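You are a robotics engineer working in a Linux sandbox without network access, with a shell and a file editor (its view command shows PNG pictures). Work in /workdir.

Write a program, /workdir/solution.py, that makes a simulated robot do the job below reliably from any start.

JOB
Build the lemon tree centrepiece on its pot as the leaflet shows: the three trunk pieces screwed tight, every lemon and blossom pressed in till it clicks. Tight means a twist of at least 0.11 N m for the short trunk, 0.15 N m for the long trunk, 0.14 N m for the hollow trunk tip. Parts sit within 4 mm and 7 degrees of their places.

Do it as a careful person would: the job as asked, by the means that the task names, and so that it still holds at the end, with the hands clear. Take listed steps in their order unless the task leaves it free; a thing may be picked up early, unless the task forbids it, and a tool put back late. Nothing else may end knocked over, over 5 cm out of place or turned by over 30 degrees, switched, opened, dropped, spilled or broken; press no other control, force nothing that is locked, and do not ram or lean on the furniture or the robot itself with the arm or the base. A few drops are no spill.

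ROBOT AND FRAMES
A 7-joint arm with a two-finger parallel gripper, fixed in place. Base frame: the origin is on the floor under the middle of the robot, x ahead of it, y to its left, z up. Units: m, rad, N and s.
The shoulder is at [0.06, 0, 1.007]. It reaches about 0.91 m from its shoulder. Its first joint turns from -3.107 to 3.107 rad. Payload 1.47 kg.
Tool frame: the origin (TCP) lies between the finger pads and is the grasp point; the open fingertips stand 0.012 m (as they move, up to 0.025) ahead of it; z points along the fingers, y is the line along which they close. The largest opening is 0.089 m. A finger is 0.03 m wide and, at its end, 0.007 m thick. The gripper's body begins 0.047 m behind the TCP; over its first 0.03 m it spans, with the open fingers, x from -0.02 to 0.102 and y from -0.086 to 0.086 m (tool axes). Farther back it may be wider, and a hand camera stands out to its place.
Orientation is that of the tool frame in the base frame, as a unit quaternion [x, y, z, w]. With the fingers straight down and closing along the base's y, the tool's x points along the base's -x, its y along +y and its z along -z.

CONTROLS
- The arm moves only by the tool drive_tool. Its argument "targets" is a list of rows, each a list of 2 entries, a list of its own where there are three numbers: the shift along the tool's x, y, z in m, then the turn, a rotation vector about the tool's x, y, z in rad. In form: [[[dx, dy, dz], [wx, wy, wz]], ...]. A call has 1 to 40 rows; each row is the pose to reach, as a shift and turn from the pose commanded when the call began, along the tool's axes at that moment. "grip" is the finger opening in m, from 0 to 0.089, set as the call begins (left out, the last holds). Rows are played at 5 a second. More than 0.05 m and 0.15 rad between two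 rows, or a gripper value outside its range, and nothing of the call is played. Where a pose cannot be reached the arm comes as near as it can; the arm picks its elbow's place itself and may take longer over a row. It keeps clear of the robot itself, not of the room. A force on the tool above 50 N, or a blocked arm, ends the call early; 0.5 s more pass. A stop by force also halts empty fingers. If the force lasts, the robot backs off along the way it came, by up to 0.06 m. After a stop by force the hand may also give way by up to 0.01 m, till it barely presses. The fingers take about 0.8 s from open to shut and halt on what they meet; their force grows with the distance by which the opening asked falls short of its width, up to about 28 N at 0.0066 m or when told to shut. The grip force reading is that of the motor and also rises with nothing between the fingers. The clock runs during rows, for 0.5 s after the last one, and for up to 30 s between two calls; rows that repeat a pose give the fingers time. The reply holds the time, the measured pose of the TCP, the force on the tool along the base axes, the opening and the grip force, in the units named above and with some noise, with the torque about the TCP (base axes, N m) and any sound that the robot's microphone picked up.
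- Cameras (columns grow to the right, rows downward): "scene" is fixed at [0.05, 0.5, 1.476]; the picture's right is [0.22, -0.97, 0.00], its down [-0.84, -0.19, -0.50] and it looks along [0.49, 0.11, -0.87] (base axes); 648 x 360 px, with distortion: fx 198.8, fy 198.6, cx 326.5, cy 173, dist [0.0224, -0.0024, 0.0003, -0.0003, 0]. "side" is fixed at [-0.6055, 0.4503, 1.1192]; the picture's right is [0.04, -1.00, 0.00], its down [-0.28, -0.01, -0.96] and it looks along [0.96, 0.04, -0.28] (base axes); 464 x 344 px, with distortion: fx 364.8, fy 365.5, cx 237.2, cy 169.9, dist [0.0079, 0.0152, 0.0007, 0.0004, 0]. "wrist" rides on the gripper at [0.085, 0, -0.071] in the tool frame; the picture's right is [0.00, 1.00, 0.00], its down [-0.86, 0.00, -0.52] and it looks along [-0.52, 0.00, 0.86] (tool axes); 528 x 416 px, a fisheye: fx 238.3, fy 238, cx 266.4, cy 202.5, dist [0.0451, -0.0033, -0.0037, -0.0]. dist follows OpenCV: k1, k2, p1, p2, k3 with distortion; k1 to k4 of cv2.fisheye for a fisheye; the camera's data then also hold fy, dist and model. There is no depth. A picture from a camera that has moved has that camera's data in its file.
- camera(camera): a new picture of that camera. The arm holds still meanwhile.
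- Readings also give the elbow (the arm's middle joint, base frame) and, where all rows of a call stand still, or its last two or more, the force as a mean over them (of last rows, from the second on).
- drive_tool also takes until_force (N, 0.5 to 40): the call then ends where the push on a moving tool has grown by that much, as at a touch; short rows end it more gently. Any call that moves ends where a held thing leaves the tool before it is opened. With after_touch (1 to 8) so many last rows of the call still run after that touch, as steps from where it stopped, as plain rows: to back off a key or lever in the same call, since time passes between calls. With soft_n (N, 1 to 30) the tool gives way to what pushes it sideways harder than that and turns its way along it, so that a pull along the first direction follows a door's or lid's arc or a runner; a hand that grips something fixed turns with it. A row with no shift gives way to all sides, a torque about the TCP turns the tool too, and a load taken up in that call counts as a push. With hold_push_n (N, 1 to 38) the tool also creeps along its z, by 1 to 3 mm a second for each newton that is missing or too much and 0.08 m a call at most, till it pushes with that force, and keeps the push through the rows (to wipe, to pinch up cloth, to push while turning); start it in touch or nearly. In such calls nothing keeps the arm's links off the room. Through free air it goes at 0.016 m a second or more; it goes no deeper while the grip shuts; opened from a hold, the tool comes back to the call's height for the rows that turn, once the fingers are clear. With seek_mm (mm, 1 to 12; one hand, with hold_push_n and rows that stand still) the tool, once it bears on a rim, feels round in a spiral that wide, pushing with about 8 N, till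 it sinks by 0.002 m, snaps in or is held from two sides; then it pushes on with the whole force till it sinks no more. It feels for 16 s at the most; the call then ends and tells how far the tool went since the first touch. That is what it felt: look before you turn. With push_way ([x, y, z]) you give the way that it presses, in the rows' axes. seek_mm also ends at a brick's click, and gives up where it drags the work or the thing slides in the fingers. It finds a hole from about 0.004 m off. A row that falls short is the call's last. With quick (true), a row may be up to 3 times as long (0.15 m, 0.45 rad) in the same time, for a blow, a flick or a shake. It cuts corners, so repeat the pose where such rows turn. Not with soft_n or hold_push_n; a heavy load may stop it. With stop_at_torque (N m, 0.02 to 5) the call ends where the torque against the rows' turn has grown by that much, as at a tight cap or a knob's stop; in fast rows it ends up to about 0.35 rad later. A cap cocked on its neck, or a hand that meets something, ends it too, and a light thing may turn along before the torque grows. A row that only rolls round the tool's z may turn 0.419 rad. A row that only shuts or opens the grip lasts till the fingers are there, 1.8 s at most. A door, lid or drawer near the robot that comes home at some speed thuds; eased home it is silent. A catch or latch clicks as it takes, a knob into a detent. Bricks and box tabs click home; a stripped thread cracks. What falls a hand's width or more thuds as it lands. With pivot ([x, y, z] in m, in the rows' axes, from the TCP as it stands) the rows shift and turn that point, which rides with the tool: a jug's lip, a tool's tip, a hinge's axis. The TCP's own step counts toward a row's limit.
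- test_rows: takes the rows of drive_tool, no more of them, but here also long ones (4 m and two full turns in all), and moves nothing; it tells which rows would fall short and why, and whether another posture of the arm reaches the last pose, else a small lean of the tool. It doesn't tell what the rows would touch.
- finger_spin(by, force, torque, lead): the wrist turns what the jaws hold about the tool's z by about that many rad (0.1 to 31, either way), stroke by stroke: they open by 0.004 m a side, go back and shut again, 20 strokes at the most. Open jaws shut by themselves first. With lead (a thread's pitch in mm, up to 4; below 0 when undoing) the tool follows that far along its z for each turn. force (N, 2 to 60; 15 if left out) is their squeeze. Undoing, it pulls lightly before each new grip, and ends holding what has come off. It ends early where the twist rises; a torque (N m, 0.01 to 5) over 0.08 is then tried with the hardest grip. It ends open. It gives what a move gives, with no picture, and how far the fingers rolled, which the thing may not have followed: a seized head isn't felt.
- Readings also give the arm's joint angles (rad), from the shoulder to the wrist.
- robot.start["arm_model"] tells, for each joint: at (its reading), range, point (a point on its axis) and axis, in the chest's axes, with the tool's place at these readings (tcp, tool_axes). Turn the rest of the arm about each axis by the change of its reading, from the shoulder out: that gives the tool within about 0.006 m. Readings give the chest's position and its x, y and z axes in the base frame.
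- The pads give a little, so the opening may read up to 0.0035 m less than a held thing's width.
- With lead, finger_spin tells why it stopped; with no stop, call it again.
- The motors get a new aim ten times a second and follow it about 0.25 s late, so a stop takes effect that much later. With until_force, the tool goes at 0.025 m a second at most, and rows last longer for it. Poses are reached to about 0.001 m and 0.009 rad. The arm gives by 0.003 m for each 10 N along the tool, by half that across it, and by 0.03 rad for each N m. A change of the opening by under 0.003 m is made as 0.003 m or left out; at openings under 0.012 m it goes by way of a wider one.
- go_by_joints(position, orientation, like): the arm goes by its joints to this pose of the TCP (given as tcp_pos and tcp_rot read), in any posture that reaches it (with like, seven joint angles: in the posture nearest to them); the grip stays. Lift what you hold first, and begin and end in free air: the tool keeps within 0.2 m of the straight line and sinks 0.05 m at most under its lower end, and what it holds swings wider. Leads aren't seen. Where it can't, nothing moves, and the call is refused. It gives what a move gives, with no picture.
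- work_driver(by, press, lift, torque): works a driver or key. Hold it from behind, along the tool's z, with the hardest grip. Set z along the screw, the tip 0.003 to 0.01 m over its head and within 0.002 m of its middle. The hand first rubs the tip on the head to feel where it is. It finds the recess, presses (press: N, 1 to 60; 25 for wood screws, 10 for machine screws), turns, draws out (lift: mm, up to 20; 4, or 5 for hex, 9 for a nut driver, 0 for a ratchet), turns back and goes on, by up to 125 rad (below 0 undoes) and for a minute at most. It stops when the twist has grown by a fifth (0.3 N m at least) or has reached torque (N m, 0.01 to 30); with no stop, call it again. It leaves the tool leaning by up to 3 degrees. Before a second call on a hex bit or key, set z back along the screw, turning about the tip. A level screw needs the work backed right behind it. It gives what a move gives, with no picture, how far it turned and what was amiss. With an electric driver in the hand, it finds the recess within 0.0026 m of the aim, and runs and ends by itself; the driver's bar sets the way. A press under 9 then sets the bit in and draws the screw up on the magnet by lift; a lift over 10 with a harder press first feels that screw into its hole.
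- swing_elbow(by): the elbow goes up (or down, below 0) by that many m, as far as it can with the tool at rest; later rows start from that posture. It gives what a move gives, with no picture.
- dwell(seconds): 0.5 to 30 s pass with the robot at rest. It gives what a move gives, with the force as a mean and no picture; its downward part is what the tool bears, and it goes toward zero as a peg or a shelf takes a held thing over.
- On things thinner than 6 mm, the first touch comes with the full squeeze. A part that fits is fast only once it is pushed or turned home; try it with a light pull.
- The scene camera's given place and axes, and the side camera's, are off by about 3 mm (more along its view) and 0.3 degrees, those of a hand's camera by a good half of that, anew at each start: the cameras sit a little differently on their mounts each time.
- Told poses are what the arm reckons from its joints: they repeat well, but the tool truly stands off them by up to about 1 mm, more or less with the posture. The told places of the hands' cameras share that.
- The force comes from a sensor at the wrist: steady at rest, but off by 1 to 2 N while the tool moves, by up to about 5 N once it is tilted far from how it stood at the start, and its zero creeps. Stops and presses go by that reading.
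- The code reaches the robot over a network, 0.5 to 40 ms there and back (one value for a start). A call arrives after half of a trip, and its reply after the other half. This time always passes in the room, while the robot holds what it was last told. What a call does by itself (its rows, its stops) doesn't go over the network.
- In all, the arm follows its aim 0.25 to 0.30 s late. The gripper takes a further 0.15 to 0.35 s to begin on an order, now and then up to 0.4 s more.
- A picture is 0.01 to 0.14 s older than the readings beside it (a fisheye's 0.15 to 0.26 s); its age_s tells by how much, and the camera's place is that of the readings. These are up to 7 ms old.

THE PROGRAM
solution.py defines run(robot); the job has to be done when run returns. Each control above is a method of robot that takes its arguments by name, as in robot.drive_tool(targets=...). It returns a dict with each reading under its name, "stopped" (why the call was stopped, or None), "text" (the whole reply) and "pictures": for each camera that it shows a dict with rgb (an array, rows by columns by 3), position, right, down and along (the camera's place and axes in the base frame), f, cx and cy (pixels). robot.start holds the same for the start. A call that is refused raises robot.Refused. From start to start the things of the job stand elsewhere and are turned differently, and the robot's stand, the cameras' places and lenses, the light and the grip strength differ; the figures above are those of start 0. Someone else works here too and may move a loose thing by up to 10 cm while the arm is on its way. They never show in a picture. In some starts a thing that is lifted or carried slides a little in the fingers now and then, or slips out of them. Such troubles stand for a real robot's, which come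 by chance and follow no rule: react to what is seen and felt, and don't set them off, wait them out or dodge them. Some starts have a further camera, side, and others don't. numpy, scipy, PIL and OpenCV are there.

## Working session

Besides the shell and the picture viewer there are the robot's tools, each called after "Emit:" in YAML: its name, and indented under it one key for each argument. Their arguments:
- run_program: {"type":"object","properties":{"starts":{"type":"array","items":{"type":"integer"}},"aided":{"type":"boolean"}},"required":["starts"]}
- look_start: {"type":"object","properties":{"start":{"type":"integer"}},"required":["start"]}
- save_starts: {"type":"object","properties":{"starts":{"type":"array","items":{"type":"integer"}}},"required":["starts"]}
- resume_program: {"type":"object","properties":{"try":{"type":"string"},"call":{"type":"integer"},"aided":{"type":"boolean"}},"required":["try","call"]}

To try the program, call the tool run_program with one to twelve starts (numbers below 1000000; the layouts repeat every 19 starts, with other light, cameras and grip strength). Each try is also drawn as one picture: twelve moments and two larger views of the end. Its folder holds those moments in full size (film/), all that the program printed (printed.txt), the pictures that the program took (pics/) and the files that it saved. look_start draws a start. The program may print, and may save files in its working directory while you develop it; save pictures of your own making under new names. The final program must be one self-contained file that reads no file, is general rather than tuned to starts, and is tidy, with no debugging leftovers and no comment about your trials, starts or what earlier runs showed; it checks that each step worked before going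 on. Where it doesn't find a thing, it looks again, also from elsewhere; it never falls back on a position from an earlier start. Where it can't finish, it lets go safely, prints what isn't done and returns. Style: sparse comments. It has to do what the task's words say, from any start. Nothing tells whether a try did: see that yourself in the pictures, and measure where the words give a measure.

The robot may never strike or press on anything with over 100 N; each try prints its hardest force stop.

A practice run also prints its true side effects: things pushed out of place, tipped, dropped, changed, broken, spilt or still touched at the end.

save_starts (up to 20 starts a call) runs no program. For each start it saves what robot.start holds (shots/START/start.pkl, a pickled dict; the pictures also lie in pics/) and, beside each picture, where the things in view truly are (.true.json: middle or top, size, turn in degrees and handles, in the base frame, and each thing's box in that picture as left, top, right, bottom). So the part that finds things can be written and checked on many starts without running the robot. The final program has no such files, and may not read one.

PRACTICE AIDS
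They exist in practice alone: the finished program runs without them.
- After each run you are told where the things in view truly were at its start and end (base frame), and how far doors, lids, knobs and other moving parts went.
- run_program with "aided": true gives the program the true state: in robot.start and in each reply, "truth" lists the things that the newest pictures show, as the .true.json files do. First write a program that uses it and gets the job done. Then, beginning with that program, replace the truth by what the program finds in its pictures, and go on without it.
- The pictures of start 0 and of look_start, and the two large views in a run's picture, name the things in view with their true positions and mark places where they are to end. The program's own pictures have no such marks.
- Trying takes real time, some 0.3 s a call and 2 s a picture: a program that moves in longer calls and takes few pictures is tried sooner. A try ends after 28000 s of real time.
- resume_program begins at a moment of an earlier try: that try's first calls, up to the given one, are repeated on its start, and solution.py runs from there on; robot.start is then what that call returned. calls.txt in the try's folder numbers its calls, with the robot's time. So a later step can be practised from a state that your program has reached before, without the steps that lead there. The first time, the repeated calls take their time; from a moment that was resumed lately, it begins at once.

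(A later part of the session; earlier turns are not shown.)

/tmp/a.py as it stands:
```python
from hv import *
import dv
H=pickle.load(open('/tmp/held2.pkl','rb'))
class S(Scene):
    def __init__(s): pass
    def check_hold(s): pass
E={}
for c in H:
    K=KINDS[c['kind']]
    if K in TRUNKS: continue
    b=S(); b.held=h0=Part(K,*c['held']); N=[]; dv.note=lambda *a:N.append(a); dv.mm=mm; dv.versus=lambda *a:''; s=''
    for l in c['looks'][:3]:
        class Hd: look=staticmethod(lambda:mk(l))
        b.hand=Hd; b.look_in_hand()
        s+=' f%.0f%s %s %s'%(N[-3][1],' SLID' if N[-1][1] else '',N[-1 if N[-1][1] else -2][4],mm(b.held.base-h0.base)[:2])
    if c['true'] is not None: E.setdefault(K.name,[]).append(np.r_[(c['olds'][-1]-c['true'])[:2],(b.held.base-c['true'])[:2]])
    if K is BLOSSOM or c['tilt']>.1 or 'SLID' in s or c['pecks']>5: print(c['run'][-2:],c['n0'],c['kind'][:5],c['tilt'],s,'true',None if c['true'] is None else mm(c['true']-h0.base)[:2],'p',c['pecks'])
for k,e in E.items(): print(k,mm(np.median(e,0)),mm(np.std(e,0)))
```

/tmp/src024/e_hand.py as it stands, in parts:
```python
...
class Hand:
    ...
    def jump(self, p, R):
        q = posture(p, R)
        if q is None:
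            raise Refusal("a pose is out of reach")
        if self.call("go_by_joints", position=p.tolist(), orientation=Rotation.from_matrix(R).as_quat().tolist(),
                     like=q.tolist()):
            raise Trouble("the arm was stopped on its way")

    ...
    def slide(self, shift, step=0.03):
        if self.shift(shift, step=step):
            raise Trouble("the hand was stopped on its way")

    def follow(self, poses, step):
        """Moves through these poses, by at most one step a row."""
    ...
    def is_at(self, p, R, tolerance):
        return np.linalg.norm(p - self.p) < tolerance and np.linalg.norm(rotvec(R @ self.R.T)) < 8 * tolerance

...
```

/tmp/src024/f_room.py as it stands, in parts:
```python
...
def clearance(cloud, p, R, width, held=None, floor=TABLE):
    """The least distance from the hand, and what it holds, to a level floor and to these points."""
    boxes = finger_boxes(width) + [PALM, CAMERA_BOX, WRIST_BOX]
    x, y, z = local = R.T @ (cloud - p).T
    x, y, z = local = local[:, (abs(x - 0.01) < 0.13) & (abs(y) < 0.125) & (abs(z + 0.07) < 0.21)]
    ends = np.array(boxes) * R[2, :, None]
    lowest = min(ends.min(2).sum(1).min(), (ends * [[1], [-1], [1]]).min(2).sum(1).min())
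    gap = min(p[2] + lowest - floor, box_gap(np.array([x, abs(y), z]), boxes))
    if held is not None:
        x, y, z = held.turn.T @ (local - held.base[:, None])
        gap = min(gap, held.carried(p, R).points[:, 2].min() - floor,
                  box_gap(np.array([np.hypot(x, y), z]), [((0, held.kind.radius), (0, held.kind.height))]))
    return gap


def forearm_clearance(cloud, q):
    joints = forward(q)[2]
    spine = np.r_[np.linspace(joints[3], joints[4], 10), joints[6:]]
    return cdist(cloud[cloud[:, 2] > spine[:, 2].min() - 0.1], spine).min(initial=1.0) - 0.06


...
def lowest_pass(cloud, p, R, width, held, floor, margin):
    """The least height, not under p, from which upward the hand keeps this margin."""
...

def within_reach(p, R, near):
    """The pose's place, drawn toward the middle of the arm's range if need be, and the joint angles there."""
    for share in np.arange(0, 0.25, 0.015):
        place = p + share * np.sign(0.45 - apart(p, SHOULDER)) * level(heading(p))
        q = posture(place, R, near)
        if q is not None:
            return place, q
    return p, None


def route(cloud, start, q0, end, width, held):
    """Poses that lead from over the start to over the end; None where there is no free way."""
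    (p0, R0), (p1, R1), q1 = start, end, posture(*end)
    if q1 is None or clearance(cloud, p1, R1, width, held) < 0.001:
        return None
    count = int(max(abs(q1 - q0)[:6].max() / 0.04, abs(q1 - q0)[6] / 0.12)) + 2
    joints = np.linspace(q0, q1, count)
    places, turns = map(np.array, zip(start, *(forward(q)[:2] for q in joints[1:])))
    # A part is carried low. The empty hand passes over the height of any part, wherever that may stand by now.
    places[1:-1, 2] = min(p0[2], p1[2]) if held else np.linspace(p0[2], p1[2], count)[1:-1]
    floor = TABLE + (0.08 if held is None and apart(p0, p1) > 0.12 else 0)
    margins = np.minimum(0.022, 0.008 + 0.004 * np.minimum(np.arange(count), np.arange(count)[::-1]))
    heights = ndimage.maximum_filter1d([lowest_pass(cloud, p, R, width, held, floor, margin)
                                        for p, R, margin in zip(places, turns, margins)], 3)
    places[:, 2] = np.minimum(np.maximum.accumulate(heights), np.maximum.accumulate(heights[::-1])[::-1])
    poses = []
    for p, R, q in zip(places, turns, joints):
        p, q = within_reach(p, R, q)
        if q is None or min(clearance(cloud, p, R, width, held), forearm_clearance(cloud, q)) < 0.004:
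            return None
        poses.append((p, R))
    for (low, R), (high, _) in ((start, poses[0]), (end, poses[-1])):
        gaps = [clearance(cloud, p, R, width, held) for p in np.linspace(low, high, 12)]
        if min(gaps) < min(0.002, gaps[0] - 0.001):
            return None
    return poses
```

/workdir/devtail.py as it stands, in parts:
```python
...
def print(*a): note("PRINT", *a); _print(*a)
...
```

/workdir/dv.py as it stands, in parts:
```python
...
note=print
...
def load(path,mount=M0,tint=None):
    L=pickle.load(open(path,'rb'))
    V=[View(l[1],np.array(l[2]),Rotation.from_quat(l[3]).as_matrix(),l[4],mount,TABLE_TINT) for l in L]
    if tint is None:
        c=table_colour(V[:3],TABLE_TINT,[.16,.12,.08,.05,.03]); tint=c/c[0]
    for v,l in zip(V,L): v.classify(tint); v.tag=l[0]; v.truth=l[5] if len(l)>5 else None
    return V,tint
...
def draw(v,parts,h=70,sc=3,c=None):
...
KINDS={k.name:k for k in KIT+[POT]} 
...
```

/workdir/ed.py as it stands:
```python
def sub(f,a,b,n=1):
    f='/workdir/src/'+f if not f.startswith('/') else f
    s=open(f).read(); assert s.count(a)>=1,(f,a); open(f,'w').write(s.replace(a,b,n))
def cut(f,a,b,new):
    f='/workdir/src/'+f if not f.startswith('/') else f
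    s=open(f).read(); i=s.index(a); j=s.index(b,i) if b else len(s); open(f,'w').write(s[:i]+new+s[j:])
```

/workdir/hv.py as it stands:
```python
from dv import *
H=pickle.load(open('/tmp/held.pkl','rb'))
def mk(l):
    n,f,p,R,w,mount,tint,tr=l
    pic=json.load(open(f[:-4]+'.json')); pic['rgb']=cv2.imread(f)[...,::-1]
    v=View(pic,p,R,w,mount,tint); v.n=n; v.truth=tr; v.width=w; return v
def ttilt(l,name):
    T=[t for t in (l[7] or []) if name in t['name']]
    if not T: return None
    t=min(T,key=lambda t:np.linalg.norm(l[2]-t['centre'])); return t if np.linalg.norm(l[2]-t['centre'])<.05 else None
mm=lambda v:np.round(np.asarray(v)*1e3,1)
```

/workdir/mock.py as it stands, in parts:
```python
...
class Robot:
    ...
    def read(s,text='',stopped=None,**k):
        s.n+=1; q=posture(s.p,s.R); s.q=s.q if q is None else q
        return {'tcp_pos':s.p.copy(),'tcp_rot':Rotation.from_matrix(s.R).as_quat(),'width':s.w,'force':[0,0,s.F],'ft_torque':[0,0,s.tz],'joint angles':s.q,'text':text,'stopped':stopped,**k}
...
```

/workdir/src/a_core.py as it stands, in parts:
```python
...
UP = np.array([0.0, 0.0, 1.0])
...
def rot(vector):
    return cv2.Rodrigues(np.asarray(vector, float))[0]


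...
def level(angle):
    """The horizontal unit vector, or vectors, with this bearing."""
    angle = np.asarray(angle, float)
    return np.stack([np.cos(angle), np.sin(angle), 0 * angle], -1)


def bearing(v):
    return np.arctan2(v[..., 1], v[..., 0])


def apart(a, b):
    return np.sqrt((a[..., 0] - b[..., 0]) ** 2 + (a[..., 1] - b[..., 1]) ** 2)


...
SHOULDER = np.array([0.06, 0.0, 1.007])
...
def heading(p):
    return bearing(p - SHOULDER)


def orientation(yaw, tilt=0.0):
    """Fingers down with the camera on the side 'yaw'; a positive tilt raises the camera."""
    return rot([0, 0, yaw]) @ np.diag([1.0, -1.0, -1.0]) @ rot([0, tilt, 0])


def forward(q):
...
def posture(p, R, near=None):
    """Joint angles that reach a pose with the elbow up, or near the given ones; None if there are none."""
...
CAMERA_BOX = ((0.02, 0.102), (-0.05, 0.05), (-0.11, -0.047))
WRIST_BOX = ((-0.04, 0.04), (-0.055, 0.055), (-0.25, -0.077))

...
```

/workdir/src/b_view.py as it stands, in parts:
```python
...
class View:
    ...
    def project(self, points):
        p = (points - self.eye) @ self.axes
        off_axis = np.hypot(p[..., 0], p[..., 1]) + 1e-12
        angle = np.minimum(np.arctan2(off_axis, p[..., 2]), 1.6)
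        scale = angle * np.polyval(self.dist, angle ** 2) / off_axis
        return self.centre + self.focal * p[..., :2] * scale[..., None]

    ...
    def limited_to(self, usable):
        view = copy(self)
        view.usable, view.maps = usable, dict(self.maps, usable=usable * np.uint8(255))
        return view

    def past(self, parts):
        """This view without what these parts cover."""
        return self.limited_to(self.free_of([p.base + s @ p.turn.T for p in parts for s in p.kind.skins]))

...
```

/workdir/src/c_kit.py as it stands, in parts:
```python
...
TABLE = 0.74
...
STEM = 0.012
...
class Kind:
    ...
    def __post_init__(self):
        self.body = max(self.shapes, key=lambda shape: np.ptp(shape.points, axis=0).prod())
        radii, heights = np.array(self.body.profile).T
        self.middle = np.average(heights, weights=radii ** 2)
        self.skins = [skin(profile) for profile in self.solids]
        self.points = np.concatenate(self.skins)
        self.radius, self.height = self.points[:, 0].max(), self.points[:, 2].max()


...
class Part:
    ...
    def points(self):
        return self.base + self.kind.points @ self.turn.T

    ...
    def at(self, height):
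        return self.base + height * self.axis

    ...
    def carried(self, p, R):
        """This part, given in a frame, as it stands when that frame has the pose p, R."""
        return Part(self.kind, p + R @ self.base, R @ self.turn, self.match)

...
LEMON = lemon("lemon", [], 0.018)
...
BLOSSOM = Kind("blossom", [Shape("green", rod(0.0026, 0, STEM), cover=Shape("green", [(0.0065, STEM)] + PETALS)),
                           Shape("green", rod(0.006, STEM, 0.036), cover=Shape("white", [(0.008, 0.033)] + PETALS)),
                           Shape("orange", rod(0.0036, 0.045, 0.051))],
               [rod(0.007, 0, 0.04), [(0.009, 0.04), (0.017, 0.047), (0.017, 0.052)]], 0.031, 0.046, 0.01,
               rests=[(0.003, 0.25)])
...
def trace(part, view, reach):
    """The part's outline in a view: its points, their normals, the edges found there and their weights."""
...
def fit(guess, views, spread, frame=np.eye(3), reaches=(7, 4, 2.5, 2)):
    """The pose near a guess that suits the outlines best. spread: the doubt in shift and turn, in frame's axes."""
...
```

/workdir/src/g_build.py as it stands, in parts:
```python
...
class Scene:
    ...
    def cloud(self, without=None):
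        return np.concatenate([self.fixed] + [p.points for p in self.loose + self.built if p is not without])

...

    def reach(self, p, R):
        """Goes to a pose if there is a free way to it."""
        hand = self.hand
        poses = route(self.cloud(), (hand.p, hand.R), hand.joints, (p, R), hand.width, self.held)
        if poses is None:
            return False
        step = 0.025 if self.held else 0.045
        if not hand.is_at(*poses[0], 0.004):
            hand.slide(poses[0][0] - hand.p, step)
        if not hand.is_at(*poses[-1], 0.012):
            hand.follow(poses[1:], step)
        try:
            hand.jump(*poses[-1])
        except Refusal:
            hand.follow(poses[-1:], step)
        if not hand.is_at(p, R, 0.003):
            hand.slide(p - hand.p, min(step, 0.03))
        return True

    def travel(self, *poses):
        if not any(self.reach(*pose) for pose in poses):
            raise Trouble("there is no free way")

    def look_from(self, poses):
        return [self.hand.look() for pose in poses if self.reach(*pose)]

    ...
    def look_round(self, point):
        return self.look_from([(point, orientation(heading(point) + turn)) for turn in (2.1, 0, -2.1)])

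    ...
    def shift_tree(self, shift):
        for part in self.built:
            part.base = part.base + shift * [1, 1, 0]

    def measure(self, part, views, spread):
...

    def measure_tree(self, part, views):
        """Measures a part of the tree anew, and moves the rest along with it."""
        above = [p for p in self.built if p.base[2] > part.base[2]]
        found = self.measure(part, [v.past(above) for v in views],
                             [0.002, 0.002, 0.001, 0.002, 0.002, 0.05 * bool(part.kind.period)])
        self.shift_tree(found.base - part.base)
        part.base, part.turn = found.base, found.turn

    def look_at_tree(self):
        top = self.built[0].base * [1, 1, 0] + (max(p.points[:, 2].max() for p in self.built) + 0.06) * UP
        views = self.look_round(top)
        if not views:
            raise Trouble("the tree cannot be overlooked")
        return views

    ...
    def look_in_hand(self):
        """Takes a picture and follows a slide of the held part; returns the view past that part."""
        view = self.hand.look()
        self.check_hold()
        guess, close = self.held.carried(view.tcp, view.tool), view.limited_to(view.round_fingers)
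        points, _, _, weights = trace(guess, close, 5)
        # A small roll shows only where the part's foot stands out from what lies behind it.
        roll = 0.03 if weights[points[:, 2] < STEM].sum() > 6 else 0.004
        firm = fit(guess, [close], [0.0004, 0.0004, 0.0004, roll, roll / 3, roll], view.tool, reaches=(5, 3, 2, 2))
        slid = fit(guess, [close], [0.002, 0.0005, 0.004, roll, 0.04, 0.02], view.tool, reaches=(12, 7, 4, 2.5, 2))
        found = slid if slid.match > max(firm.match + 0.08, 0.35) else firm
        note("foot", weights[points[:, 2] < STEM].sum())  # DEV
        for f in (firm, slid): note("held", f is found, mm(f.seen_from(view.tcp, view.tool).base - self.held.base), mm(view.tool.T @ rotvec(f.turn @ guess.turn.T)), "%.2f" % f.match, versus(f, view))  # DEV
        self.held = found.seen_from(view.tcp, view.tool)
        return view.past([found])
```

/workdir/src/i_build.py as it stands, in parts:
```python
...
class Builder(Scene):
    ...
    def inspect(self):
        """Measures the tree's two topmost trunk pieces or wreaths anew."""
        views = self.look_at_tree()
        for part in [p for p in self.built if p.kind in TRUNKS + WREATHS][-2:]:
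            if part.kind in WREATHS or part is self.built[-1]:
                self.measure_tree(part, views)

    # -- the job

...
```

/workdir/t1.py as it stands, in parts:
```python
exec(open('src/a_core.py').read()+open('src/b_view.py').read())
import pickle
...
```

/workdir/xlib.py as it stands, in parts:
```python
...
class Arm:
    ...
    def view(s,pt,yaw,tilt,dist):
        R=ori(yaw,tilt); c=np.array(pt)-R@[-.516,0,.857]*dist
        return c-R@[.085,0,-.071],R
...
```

```bash
cd /workdir && python3 - <<'E'
from ed import *
cut('g_build.py',"        points, _, _, weights = trace(guess, close, 5)","        note(\"foot\"",'''        points, _, _, weights = trace(guess, close, 5)
        # A small turn in the grip shows only where the part's foot stands out from what lies behind it.
        turn = 0.03 if weights[points[:, 2] < STEM].sum() > 6 else 0.004
        firm = fit(guess, [close], [0.0004, 0.0004, 0.0004, turn, turn / 3, turn], view.tool, reaches=(5, 3, 2, 2))
        slid = fit(guess, [close], [0.002, 0.0005, 0.003, turn, turn, 0.02], view.tool, reaches=(12, 7, 4, 2.5, 2))
        found = slid if slid.match > max(firm.match + 0.08, 0.35) else firm
''')
E
time python3 -c "exec(open('/tmp/a.py').read())" | cut -c1-200
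```

```text
51 555 bloss 0.3  f10 0.53 [-0.1 -0. ] f4 0.44 [-0.1 -0.2] f2 0.25 [-0.1 -0.4] true [-0.6  0.6] p 5
51 639 bloss 0.3  f9 SLID 0.60 [-1.4  0.2] f3 0.53 [-1.4  0.2] f2 0.30 [-1.4  0.2] true [-1.5 -0.5] p 2
51 704 bloss 0.3  f9 0.49 [-0.   0.4] f4 0.45 [0.  0.3] f3 0.32 [0.1 0.3] true [-1.1  0.5] p 1
51 764 bloss 0.3  f9 0.49 [-0.2  0.4] f5 0.47 [0.  0.3] f2 0.32 [0.1 0.1] true [0.6 0.3] p 3
52 75 bloss -0.15  f4 0.51 [-0. -0.] true None p 0
52 133 bloss -0.0  f5 SLID 0.55 [-0.7  0.5] true None p 0
52 542 lemon -0.0  f4 0.60 [-0.1  0.3] f1 0.57 [-0.2  0.4] f1 0.66 [-0.1  0.5] true [-0.1  3.1] p 40
52 929 lemon -0.0  f0 0.50 [0.2 0.7] f1 0.47 [0.4 0.8] f1 0.55 [0.5 0.9] true None p 44
53 305 lemon 0.15  f12 0.57 [-0.2  1. ] f0 0.46 [-0.1  1.2] f4 0.48 [-0.   1.2] true [-0.8  0.8] p 1
53 551 bloss -0.3  f1 0.25 [0.1 0.1] f2 0.28 [0.1 0.1] f1 0.31 [0.1 0.2] true [ 0.1 -1.3] p 2
53 618 bloss 0.3  f10 0.44 [-0.3  0.3] f4 0.41 [-0.3  0.2] f2 0.23 [-0.2  0.2] true [-0.6 -0.4] p 3
53 690 bloss 0.3  f9 0.52 [-0.1  0. ] f5 0.53 [ 0.2 -0. ] f2 0.39 [ 0.3 -0.1] true [ 1.4 -0.1] p 1
53 748 bloss -0.3  f2 0.45 [0.1 0. ] f2 0.22 [ 0.1 -0. ] f2 0.32 [ 0.1 -0. ] true [-0.7 -0.8] p 1
53 1641 leafy -0.0  f0 0.36 [-0.4  0.1] f0 0.40 [-0.3  0.3] f0 0.40 [-0.2  0.4] true [-0.4 -2. ] p 38
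54 399 lemon 0.15  f11 0.52 [-0.5  0.7] f0 SLID 0.57 [3.9 0.6] f7 0.60 [3.9 0.8] true [3.9 0.7] p 8
54 694 bloss 0.3  f8 SLID 0.41 [-0.8 -0.2] f3 0.41 [-0.9 -0.3] f2 0.13 [-0.9 -0.3] true [-0.2  0.1] p 2
54 756 bloss 0.3  f5 0.32 [0. 0.] f4 0.58 [-0.   0.3] f2 0.43 [-0.1  0.3] true [0.6 0.5] p 1
54 813 bloss 0.3  f9 0.41 [-0. -0.] f4 0.48 [ 0.  -0.1] f2 0.32 [ 0.1 -0.1] true [-0.1 -0.3] p 1
54 871 bloss 0.3  f9 0.53 [-0.   0.3] f2 0.54 [-0.1  0.3] f3 0.36 [-0.1  0.2] true [-0. -0.] p 3
54 1131 lemon -0.75  f0 0.70 [ 0.  -0.5] f0 SLID 0.77 [ 6.2 -0.5] f0 0.74 [ 6.6 -0.5] true None p 0
54 1296 lemon -0.52  f0 0.80 [0.3 0.2] f0 0.61 [0.7 0.2] f0 0.70 [0.9 0.2] true [-1.  -0.1] p 7
55 75 bloss -0.3  f1 0.27 [-0.1  0.1] true None p 0
55 129 bloss -0.0  f4 SLID 0.47 [-1.  -0.5] true None p 0
55 609 lemon -0.0  f0 0.49 [-0.1 -0.1] f0 SLID 0.57 [-0.8 -0.1] f0 0.54 [-0.8 -0. ] true [-0.3 -0. ] p 2
55 677 lemon -0.0  f0 0.56 [0.1 1.3] f0 SLID 0.57 [-0.5  1.5] f2 0.50 [-0.5  1.5] true [-0.1  2. ] p 4
55 992 bloss 0.3  f6 0.27 [-0.  -0.2] f0 0.34 [ 0.  -0.2] f2 0.20 [ 0.  -0.3] true [-0.5  0. ] p 3
55 1063 bloss 0.3  f9 0.57 [ 0.1 -0.1] f0 0.46 [ 0.1 -0.1] f2 0.25 [ 0.1 -0.1] true [-1.1 -0.5] p 1
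55 1349 lemon -0.0  f0 0.49 [-0.1  0.3] f0 0.54 [-0.1  0.5] f0 0.49 [-0.1  0.6] true [-1.2  2.9] p 35
55 1862 leafy -0.0  f0 0.47 [-0.1  0.4] f0 0.43 [0.  0.4] f0 0.47 [0.1 0.4] true None p 44
56 337 lemon -0.0  f0 0.45 [-0.2 -0.3] f1 SLID 0.54 [-0.3 -0.3] f1 0.46 [-0.3 -0.2] true [-0.1 -0.6] p 1
56 520 lemon -0.0  f4 0.66 [-0.3  0.2] f0 0.60 [-0.2  0.4] f5 SLID 0.55 [-1.4  0.4] true [-0.1  0.4] p 1
56 579 bloss 0.3  f8 0.48 [-0.2 -0.4] f4 0.39 [-0.  -0.4] f1 0.28 [ 0.  -0.4] true [ 0.4 -0. ] p 2
56 644 bloss 0.3  f6 SLID 0.46 [-1.7 -0.2] f6 0.54 [-1.7 -0.3] f0 0.28 [-1.6 -0.4] true [-0.4 -0.1] p 1
56 707 bloss 0.3  f6 SLID 0.44 [-1.6 -1.4] f2 0.40 [-1.5 -1.6] f2 0.28 [-1.4 -1.7] true [ 1. -1.] p 16
56 868 bloss 0.3  f8 SLID 0.38 [-1.5 -0.3] f4 0.57 [-1.4 -0.4] f3 0.36 [-1.4 -0.5] true [ 0.2 -0.3] p 6
61 113 bloss -0.0  f6 0.50 [-0.  0.] f3 0.29 [-0. -0.] f3 0.30 [ 0. -0.] true None p 0
61 627 bloss 0.3  f9 0.33 [ 0.  -0.1] f2 0.32 [ 0.  -0.1] f2 0.17 [ 0.1 -0.1] true [0.1 0.1] p 2
61 687 bloss 0.3  f6 0.31 [-0.  -0.1] f2 0.52 [ 0. -0.] f3 0.37 [ 0.1 -0.1] true [0.  0.5] p 1
61 743 bloss 0.3  f10 0.57 [-0.   0.2] f1 0.43 [-0.1  0.3] f1 0.26 [-0.2  0.4] true [-0.5  0.1] p 2
61 809 bloss 0.3  f9 0.48 [-0.1 -0.1] f4 0.53 [-0.  -0.2] f2 0.32 [ 0.  -0.3] true [0.  0.1] p 2
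62 76 bloss -0.0  f6 SLID 0.49 [-0.6 -0.3] true None p 0
62 871 bloss 0.3  f10 0.48 [-0.1  0.1] f0 0.34 [-0.1  0.1] f1 0.22 [-0.1  0.1] true [-1.4  0.4] p 8
62 973 bloss -0.3  f1 0.40 [ 0. -0.] f1 0.28 [-0.1  0. ] f1 0.41 [-0.2 -0.1] true [-0.7 -0.4] p 2
62 1037 bloss 0.3  f10 0.51 [ 0.2 -0.3] f2 SLID 0.41 [ 1.3 -0.5] f3 0.19 [ 1.3 -0.6] true [ 0.5 -0.7] p 1
62 1613 lemon -0.0  f0 0.45 [ 0.1 -0.4] f0 SLID 0.64 [ 1.9 -0.5] f5 0.65 [ 1.9 -0.5] true [ 1.2 -0.8] p 1
62 1675 lemon -0.0  f0 0.34 [0.3 0.4] f0 0.50 [0.5 0.4] f3 0.48 [0.6 0.5] true [-0.8  0.7] p 6
lemon [ 0.5 -0.1  0.5  0. ] [0.6 0.7 0.6 0.7]
blossom [-0.1 -0.1  0.1 -0.2] [0.8 0.5 0.9 0.5]
leafy lemon [ 0.2 -0.   0.2 -0.2] [0.  1.2 0.1 1.3]
real	0m10.815s
user	0m9.585s
sys	0m1.292s
```

```bash
cd /workdir && cat vw.py; cat > /tmp/b.py <<'E'
from hv import *
H=pickle.load(open('/tmp/held2.pkl','rb'))
ims=[]
for c in H:
    if (c['run'][-2:],c['n0']) in (('56',644),('56',868),('51',639),('53',305),('54',399),('53',690)):
        K=KINDS[c['kind']]; h=Part(K,*c['held']); v=mk(c['looks'][0]); v=v.limited_to(v.round_fingers); g=h.carried(v.tcp,v.tool)
        ims.append(draw(v,[g],h=45 if K is BLOSSOM else 75,sc=5 if K is BLOSSOM else 3,c=v.project(g.at(.03))))
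cv2.imwrite('v/a.png',np.vstack([np.hstack(ims[:3]),np.hstack(ims[3:])]))
E
python3 -c "exec(open('/tmp/b.py').read())"
```

```text
import pickle,cv2,numpy as np,sys
def sheet(ims,path,cols=3,scale=1.0,tags=None):
    out=[]
    for i,im in enumerate(ims):
        im=cv2.resize(np.ascontiguousarray(im),None,fx=scale,fy=scale,interpolation=cv2.INTER_CUBIC)
        if tags: cv2.putText(im,str(tags[i]),(4,16),0,0.55,(0,0,255),2)
        out.append(im)
    h=max(o.shape[0] for o in out); w=max(o.shape[1] for o in out)
    out=[np.pad(o,((0,h-o.shape[0]),(0,w-o.shape[1]),(0,0))) for o in out]
    while len(out)%cols: out.append(out[0]*0)
    cv2.imwrite(path,np.vstack([np.hstack(out[i:i+cols]) for i in range(0,len(out),cols)]))
```

View /workdir/v/a.png

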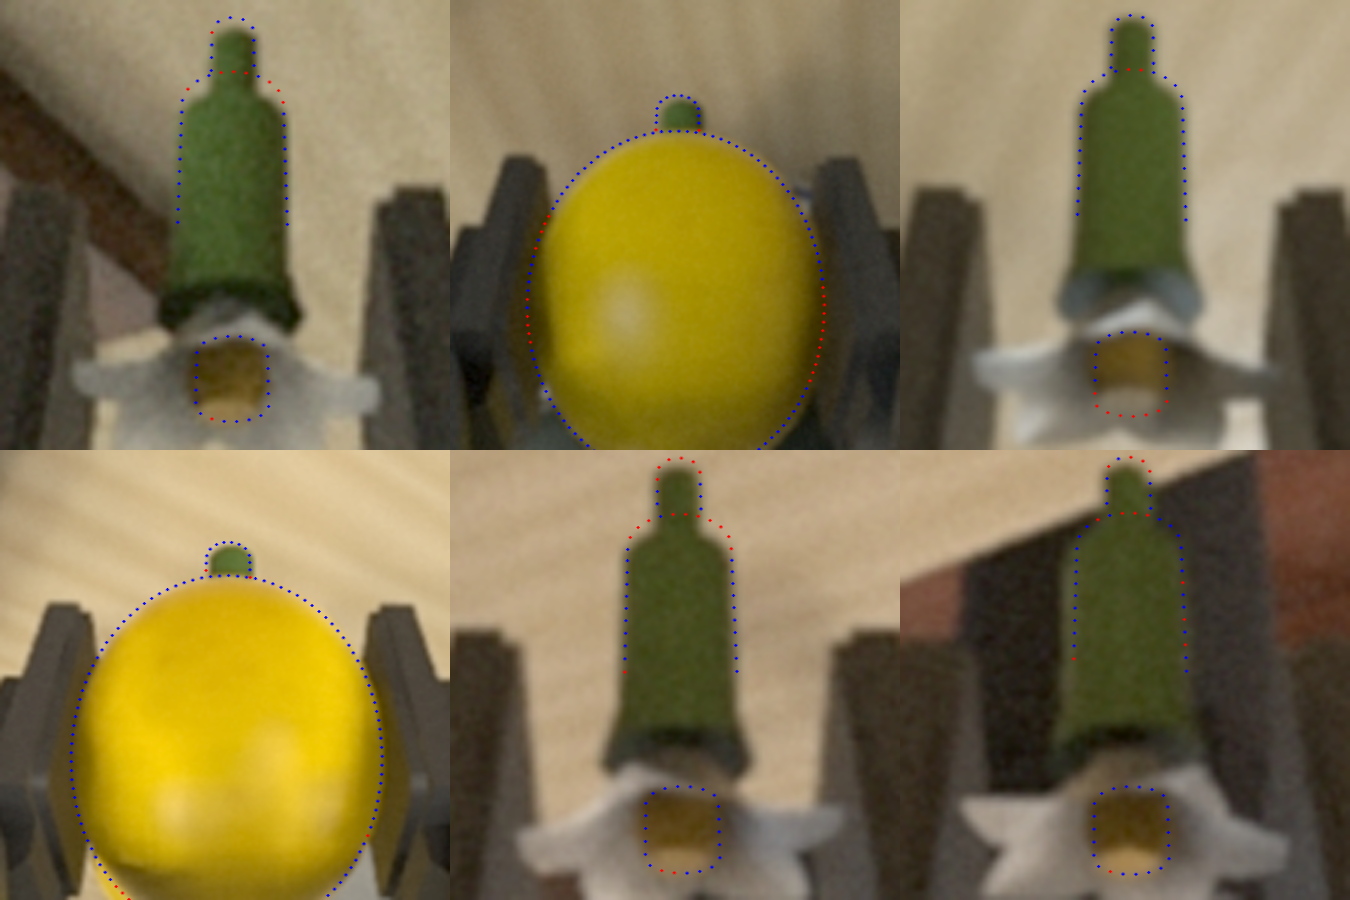

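```bash
cd /workdir && cat > /tmp/b.py <<'E'
from hv import *
H=pickle.load(open('/tmp/held2.pkl','rb'))
for c in H:
    K=KINDS[c['kind']]
    if K is not BLOSSOM and not (K is LEMON and c['tilt']>.1): continue
    if c['true'] is None: continue
    h=Part(K,*c['held']); v=mk(c['looks'][0]); v=v.limited_to(v.round_fingers); g=h.carried(v.tcp,v.tool)
    f=fit(g,[v],[.0003,.0003,.003,.03,.003,.03],rot(bearing(v.tool[:,0])*UP),reaches=(7,5,3,2,2))
    print(c['run'][-2:],c['n0'],K.name,c['tilt'],'base z',mm(c['base'][2]),'dz',mm((f.base-g.base)[2]),'m %.2f'%f.match,'foot',c['foot'])
E
python3 -c "exec(open('/tmp/b.py').read())"; grep -h "peck 0" runs/024*start5[136]/log.txt | head -50 | cut -c1-60 | paste - - 
```

```text
51 555 blossom 0.3 base z 739.3 dz 0.7 m 0.54 foot [0.001  0.0001 0.0002]
51 639 blossom 0.3 base z 739.2 dz 0.2 m 0.48 foot [ 0.0008 -0.      0.0009]
51 704 blossom 0.3 base z 738.9 dz 0.4 m 0.50 foot [0.0003 0.0006 0.0003]
51 764 blossom 0.3 base z 738.5 dz 0.3 m 0.50 foot [ 0.0004 -0.0004 -0.0005]
53 305 lemon 0.15 base z 739.5 dz 0.4 m 0.52 foot [0.0006 0.0007 0.0002]
53 551 blossom -0.3 base z 738.5 dz -0.4 m 0.26 foot [ 0.0014 -0.0001 -0.0002]
53 618 blossom 0.3 base z 739.5 dz -0.0 m 0.46 foot [-0.0007 -0.0004 -0.0005]
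53 690 blossom 0.3 base z 739.0 dz -0.2 m 0.47 foot [ 0.0012 -0.     -0.0011]
53 748 blossom -0.3 base z 738.8 dz -0.5 m 0.40 foot [0.0008 0.0004 0.0009]
54 399 lemon 0.15 base z 739.8 dz 0.8 m 0.48 foot [-0.0018 -0.      0.0009]
54 694 blossom 0.3 base z 739.2 dz 2.2 m 0.40 foot [-0.0001  0.0005  0.0006]
54 756 blossom 0.3 base z 738.7 dz -0.3 m 0.29 foot [ 0.0007  0.0003 -0.0009]
54 813 blossom 0.3 base z 738.9 dz 0.0 m 0.40 foot [ 0.0003 -0.     -0.0006]
54 871 blossom 0.3 base z 739.4 dz 0.2 m 0.51 foot [ 0.0008 -0.0006 -0.0009]
55 992 blossom 0.3 base z 739.0 dz 0.6 m 0.27 foot [ 0.0003  0.0007 -0.0005]
55 1063 blossom 0.3 base z 739.5 dz -0.3 m 0.57 foot [-0.     -0.0004  0.0002]
56 579 blossom 0.3 base z 739.7 dz -0.0 m 0.43 foot [-0.0001  0.0003 -0.0001]
56 644 blossom 0.3 base z 739.0 dz 0.9 m 0.38 foot [ 0.0005  0.0001 -0.0005]
56 707 blossom 0.3 base z 738.6 dz 0.5 m 0.38 foot [ 0.0017  0.0016 -0.0009]
56 868 blossom 0.3 base z 738.6 dz 0.3 m 0.30 foot [ 0.001  -0.0011 -0.0005]
61 627 blossom 0.3 base z 739.4 dz 1.3 m 0.45 foot [ 0.0001  0.0001 -0.0005]
61 687 blossom 0.3 base z 739.4 dz -0.0 m 0.33 foot [0.0009 0.     0.0001]
61 743 blossom 0.3 base z 739.7 dz 0.1 m 0.54 foot [-0.0004 -0.0001  0.0003]
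61 809 blossom 0.3 base z 739.8 dz 0.8 m 0.47 foot [-0.0002 -0.0003 -0.0004]
62 871 blossom 0.3 base z 739.7 dz 0.8 m 0.51 foot [ 0.0013 -0.0008  0.0014]
62 973 blossom -0.3 base z 737.8 dz -0.2 m 0.42 foot [ 0.0007  0.0002 -0.0001]
62 1037 blossom 0.3 base z 738.8 dz -0.5 m 0.47 foot [ 0.0003 -0.0001 -0.    ]
#115 peck 0 [ 0.2 -0.3 -5. ] [ 0.1  -0.07 -0.01]	#195 peck 0 [ 0.2  0.3 -4.5] [-0.18 -0.15  0.09]
#258 peck 0 [-0.5 -0.3 -4.9] [-0.02 -0.19  0.06]	#349 peck 0 [-0.  -0.5 -4.9] [-0.24  0.16  0.09]
#408 peck 0 [-0.1  0.4 -4.6] [ 0.18  0.02 -0.29]	#465 peck 0 [ 0.2  0.1 -0.2] [-0.31 -0.89  2.01]
#529 peck 0 [ 0.  -0.7 -0.2] [-0.58  0.5   2.06]	#594 peck 0 [ 0.2  0.1 -1.1] [-0.6  -0.99  2.93]
#679 peck 0 [ 0.8 -0.  -0.4] [-0.11  0.25  2.48]	#746 peck 0 [-0.6  0.  -4.5] [ 0.15 -0.23  0.14]
#801 peck 0 [ 0.4  0.5 -0.3] [-0.16 -0.46  2.67]	#874 peck 0 [-0.4 -0.6 -4.2] [ 0.19 -0.15  0.01]
#896 peck 0 [-0.4 -0.2 -4.8] [ 0.07 -0.06 -0.08]	#1056 peck 0 [ 0.3 -0.1 -4.2] [-0.14 -0.09  0.07]
#1079 peck 0 [-0.6 -0.3 -4.3] [0.11 0.27 0.11]	#1183 peck 0 [-0.2  0.  -3. ] [-0.09 -0.18  2.92]
#115 peck 0 [ 0.  -0.4 -4.7] [ 0.17 -0.15  0.01]	#192 peck 0 [-0.1 -0.5 -4.2] [ 0.07 -0.13  0.01]
#252 peck 0 [ 0.3 -0.4 -4.2] [-0.12 -0.22 -0.04]	#346 peck 0 [ 0.3  0.1 -4.4] [-0.08  0.23 -0.11]
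#410 peck 0 [ 0.1 -0.  -4.7] [-0.19 -0.21 -0.02]	#466 peck 0 [ 0.  -0.1 -0.2] [-0.65 -0.45  2.41]
#534 peck 0 [-0.2 -0.2 -5.1] [ 0.24 -0.08 -0.03]	#592 peck 0 [ 0.2  0.  -2.7] [ 0.56 -0.11  1.84]
#659 peck 0 [-0.2  1.  -0.9] [0.34 0.16 3.23]	#730 peck 0 [ 0.9  0.3 -4.2] [ 1.19 -1.43  0.45]
#787 peck 0 [ 0.5 -0.2 -4.3] [0.08 0.09 0.01]	#839 peck 0 [-0.1 -0.2 -0.3] [-0.19 -0.05  2.15]
#928 peck 0 [ 0.6  0.2 -5.7] [0.21 0.06 0.07]	#1030 peck 0 [ 0.2 -0.7 -4.3] [-0.14  0.35  0.13]
#1143 peck 0 [-0.2  0.6  1.3] [-0.5  -0.06  2.87]	#1262 peck 0 [0.2 0.4 1.5] [-0.18 -0.23  2.76]
#1609 peck 0 [-0.3  0.4  0.8] [0.25 0.37 1.55]	#1679 peck 0 [ 0.   0.1 -0.2] [-0.08 -0.1   2.77]
#1800 peck 0 [ 0.1 -0.2  0.1] [-0.11 -0.13  2.8 ]	#148 peck 0 [ 0.9 -0.1  0. ] [-1.76 -0.07  3.94]
#233 peck 0 [-0.3  0.2 -4.6] [ 0.1  -0.26 -0.25]	#289 peck 0 [-0.1 -0.7 -4.2] [ 0.27 -0.11 -0.22]
#381 peck 0 [-0.3 -0.2 -4.1] [ 0.17  0.18 -0.18]	#439 peck 0 [ 0.   0.1 -6.3] [-0.18  0.1   0.1 ]
#495 peck 0 [-0.1  0.2 -1.2] [-0.23 -0.18  1.58]	#561 peck 0 [-0.3 -0.1 -4.4] [ 0.08 -0.02 -0.02]
#619 peck 0 [ 0.2 -0.1 -1.4] [-1.02  0.17  3.35]	#690 peck 0 [ 0.2 -0.2 -6.3] [0.19 0.12 0.15]
#748 peck 0 [ 0.  -0.7 -1.2] [-0.15  0.    2.24]	#910 peck 0 [ 0.1 -0.7 -1.7] [0.43 0.02 2.58]
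#1002 peck 0 [ 0.5  0.2 -0.9] [ 0.02 -0.05  2.74]	#1071 peck 0 [-0.5  0.6 -5. ] [0.14 0.1  0.03]
#1272 peck 0 [ 0.1  0.7 -6.1] [-0.19 -0.14  0.09]	#1396 peck 0 [ 0.5 -0.7 -5.2] [ 0.12 -1.72  0.34]
```

```bash
cd /workdir && python3 - <<'E'
from ed import *
# in-hand
sub('g_build.py',"[0.0004, 0.0004, 0.0004, turn, turn / 3, turn]","[0.0004, 0.0004, 0.001, turn, turn / 3, turn]")
sub('g_build.py',"max(firm.match + 0.08, 0.35)","max(firm.match + 0.1, 0.35)")
sub('a_core.py',"WRIST_BOX = ((-0.04, 0.04)","WRIST_BOX = ((-0.047, 0.04)")
sub('c_kit.py',"        self.points = np.concatenate(self.skins)\n","        self.points = np.concatenate(self.skins)\n        self.cylinders = [((0, s[:, 0].max()), (s[:, 2].min(), s[:, 2].max())) for s in self.skins]\n")
sub('f_room.py',"[((0, held.kind.radius), (0, held.kind.height))]))","held.kind.cylinders))")
cut('f_room.py',"def route(",None,'''def route(cloud, start, q0, end, width, held):
    """Poses that lead from over the start to over the end, and then down to it; None where that way is not free."""
    (p0, R0), (p1, R1), q1 = start, end, posture(*end)
    count = int(max(abs(q1 - q0)[:6].max() / 0.04, abs(q1 - q0)[6] / 0.12)) + 2
    joints = np.linspace(q0, q1, count)
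    places, turns = map(np.array, zip(start, *(forward(q)[:2] for q in joints[1:])))
    # A part is carried low. The empty hand passes over the height of any part, wherever that may stand by now.
    places[1:-1, 2] = min(p0[2], p1[2]) if held else np.linspace(p0[2], p1[2], count)[1:-1]
    floor = TABLE + (0.08 if held is None and apart(p0, p1) > 0.12 else 0)
    margins = np.minimum(0.022, 0.008 + 0.004 * np.minimum(np.arange(count), np.arange(count)[::-1]))
    heights = ndimage.maximum_filter1d([lowest_pass(cloud, p, R, width, held, floor, margin)
                                        for p, R, margin in zip(places, turns, margins)], 3)
    places[:, 2] = np.minimum(np.maximum.accumulate(heights), np.maximum.accumulate(heights[::-1])[::-1])
    poses = []
    for p, R, q in zip(places, turns, joints):
        p, q = within_reach(p, R, q)
        if q is None or min(clearance(cloud, p, R, width, held), forearm_clearance(cloud, q)) < 0.004:
            return None
        poses.append((p, R))
    descent = np.linspace(poses[-1][0], p1, 12)
    return poses + [end] if min(clearance(cloud, p, R1, width, held) for p in descent) > 0.001 else None


def journey(cloud, start, q0, end, width, held):
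    """The routes that lead to a pose, by way of an easy pose high over the table if need be; or none."""
    q1 = posture(*end)
    if q1 is None or min(clearance(cloud, *end, width, held), forearm_clearance(cloud, q1) - 0.003) < 0.001:
        return []
    if direct := route(cloud, start, q0, end, width, held):
        return [direct]
    for (p, _), q in product((end, start), (q1, q0)):
        for radius, z in ((0.45, 1.0), (0.4, 1.15)):
            hub = np.r_[(SHOULDER + radius * level(heading(p)))[:2], z], orientation(heading(p) - np.clip(q[6], -2.7, 2.7))
            if second := route(cloud, hub, posture(*hub), end, width, held):
                if first := route(cloud, start, q0, hub, width, held):
                    return [first, second]
    return []
''')
cut('g_build.py',"    def reach(self","    def travel",'''    def reach(self, p, R):
        """Goes to a pose if there is a free way to it."""
        hand, step = self.hand, 0.025 if self.held else 0.045
        routes = journey(self.cloud(), (hand.p, hand.R), hand.joints, (p, R), hand.width, self.held)
        for *poses, end in routes:
            if not hand.is_at(*poses[0], 0.004):
                hand.slide(poses[0][0] - hand.p, step)
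            if not hand.is_at(*poses[-1], 0.012):
                hand.follow(poses[1:], step)
            try:
                hand.jump(*poses[-1])
            except Refusal:
                hand.follow(poses[-1:], step)
            if not hand.is_at(*end, 0.003):
                hand.slide(end[0] - hand.p, min(step, 0.03))
        return bool(routes)

''')
sub('g_build.py',"return self.look_from([(point, orientation(heading(point) + turn)) for turn in (2.1, 0, -2.1)])",
"""turns = [orientation(heading(point) + turn) for turn in (2.1, 0, -2.1)]
        return self.look_from([(within_reach(point, R)[0], R) for R in turns])""")
sub('f_room.py',"def within_reach(p, R, near):","def within_reach(p, R, near=None):")
cut('g_build.py',"    def measure_tree","    def look_at_tree",'''    def measure_tree(self, part, views, doubt):
        """Measures a part of the tree anew, and moves the rest along with it."""
        above = [p for p in self.built if p.base[2] > part.base[2]]
        twist = 0.05 if doubt > 0.001 else 0.004
        found = self.measure(part, [v.past(above) for v in views],
                             [doubt, doubt, doubt / 2, doubt, doubt, twist * bool(part.kind.period)])
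        self.shift_tree(found.base - part.base)
        part.base, part.turn = found.base, found.turn

''')
sub('i_build.py',"self.measure_tree(part, views)\n\n    # -- the job","self.measure_tree(part, views, 0.002)\n\n    # -- the job")
E
grep -n "def inspect" -A8 src/i_build.py; W=210 ./sh.sh 024_start61 1300 1335 | head -30
```

```text
248:    def inspect(self):
249-        """Measures the tree's two topmost trunk pieces or wreaths anew."""
250-        views = self.look_at_tree()
251-        for part in [p for p in self.built if p.kind in TRUNKS + WREATHS][-2:]:
252-            if part.kind in WREATHS or part is self.built[-1]:
253-                self.measure_tree(part, views, 0.002)
254-
255-    # -- the job
256-
#1303 measure leafy lemon [0.1 0.6 -0.5] [0. 0. 0.] 0.32 [0.7254 0.5241 0.7385] 
#1303 measure leafy lemon [-0.5 0.6 -1.] [0. 0. 0.] 0.35 [0.7254 0.5238 0.739] 
#1309 measure leafy lemon [0.6 -0.2 0.1] [0. 0. 0.] 0.28 [0.7261 0.5236 0.7391] 
#1309 measure leafy lemon [0. 0.5 -0.4] [0. 0. 0.] 0.27 [0.7259 0.5237 0.7396] 
#1317 held True [-0.2 0. -0.1] [0.1 2.9 0.5] 0.30 
#1317 held False [-0.5 0. 0.4] [0.1 5.6 0.3] 0.30 
#1321 held True [0.2 0.1 0.] [0.4 -2.6 1.6] 0.13 
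#1321 held False [0.6 0.1 -0.6] [0.3 -7. 0.9] 0.13 
#1321 measure trunk tip [0. 0. 0.] [0. 0. 0.] 0.00 [0.6141 0.1105 0.9624] | true-me [-0.1 -0.5 -0.4] tilt 0/0.0
#1321 PRINT Setback: the trunk tip is not where it was
#1326 held True [0.1 0. -0.] [0.1 -0.7 0.2] 0.12 
#1326 held False [0.4 -0. -0.5] [-0. -4. -0.1] 0.12 
#1326 measure trunk tip [0. 0. 0.] [0. 0. 0.] 0.00 [0.6141 0.1105 0.9624] | true-me [-0.1 -0.5 -0.4] tilt 0/0.0
#1326 PRINT Setback: the trunk tip is not where it was
#1331 held True [-0.2 0. -0.1] [0. 3.1 0.1] 0.29 
#1331 held False [-0.4 0. 0.1] [0. 2.9 0.1] 0.29 
#1335 held True [0.1 -0.2 0.1] [-1. -2.3 -4.6] 0.27 
#1335 held False [0. -0.3 0.7] [-1. 3.6 -3.] 0.26 
```

```bash
cd /workdir && cat > /tmp/b.py <<'E'
import glob,re
for d in sorted(glob.glob('runs/0*')):
    try: L=open(d+'/log.txt').read().split('\n')
    except: continue
    t0=None; w0=None
    for l in L:
        m=re.search(r'> (\w+) (.*?)t(\d+) \[(.*?)\].* w (\S+)',l)
        if l.split(' ')[1:2]==['plan']: kind=l.split('[')[0]
        if not m: continue
        t=int(m.group(3)); w=float(m.group(5)); p=m.group(4)
        if m.group(1)=='drive' and m.group(2).strip()=='0.0': t0,w0,p0=t,w,p; continue
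        if m.group(1)=='drive' and re.fullmatch(r'0\.0\d+',m.group(2).strip()): t0=None
        if t0 and w0>.01 and w<w0-.008 and m.group(1)!='finge':
            print(d[5:],kind,l.split()[0],'dt',t-t0,'from',re.sub(' +',' ',p0),'to',re.sub(' +',' ',p),l[l.index(' w '):][:110]); t0=None
E
python3 /tmp/b.py
```

```text
021_start42 #487 plan lemon  #509 dt 7 from 370.8 430.5 789.5 to  495.5 299.5 1004.4  w 0.0 the held thing left the tool; the commanded pose is now the measured o 
```

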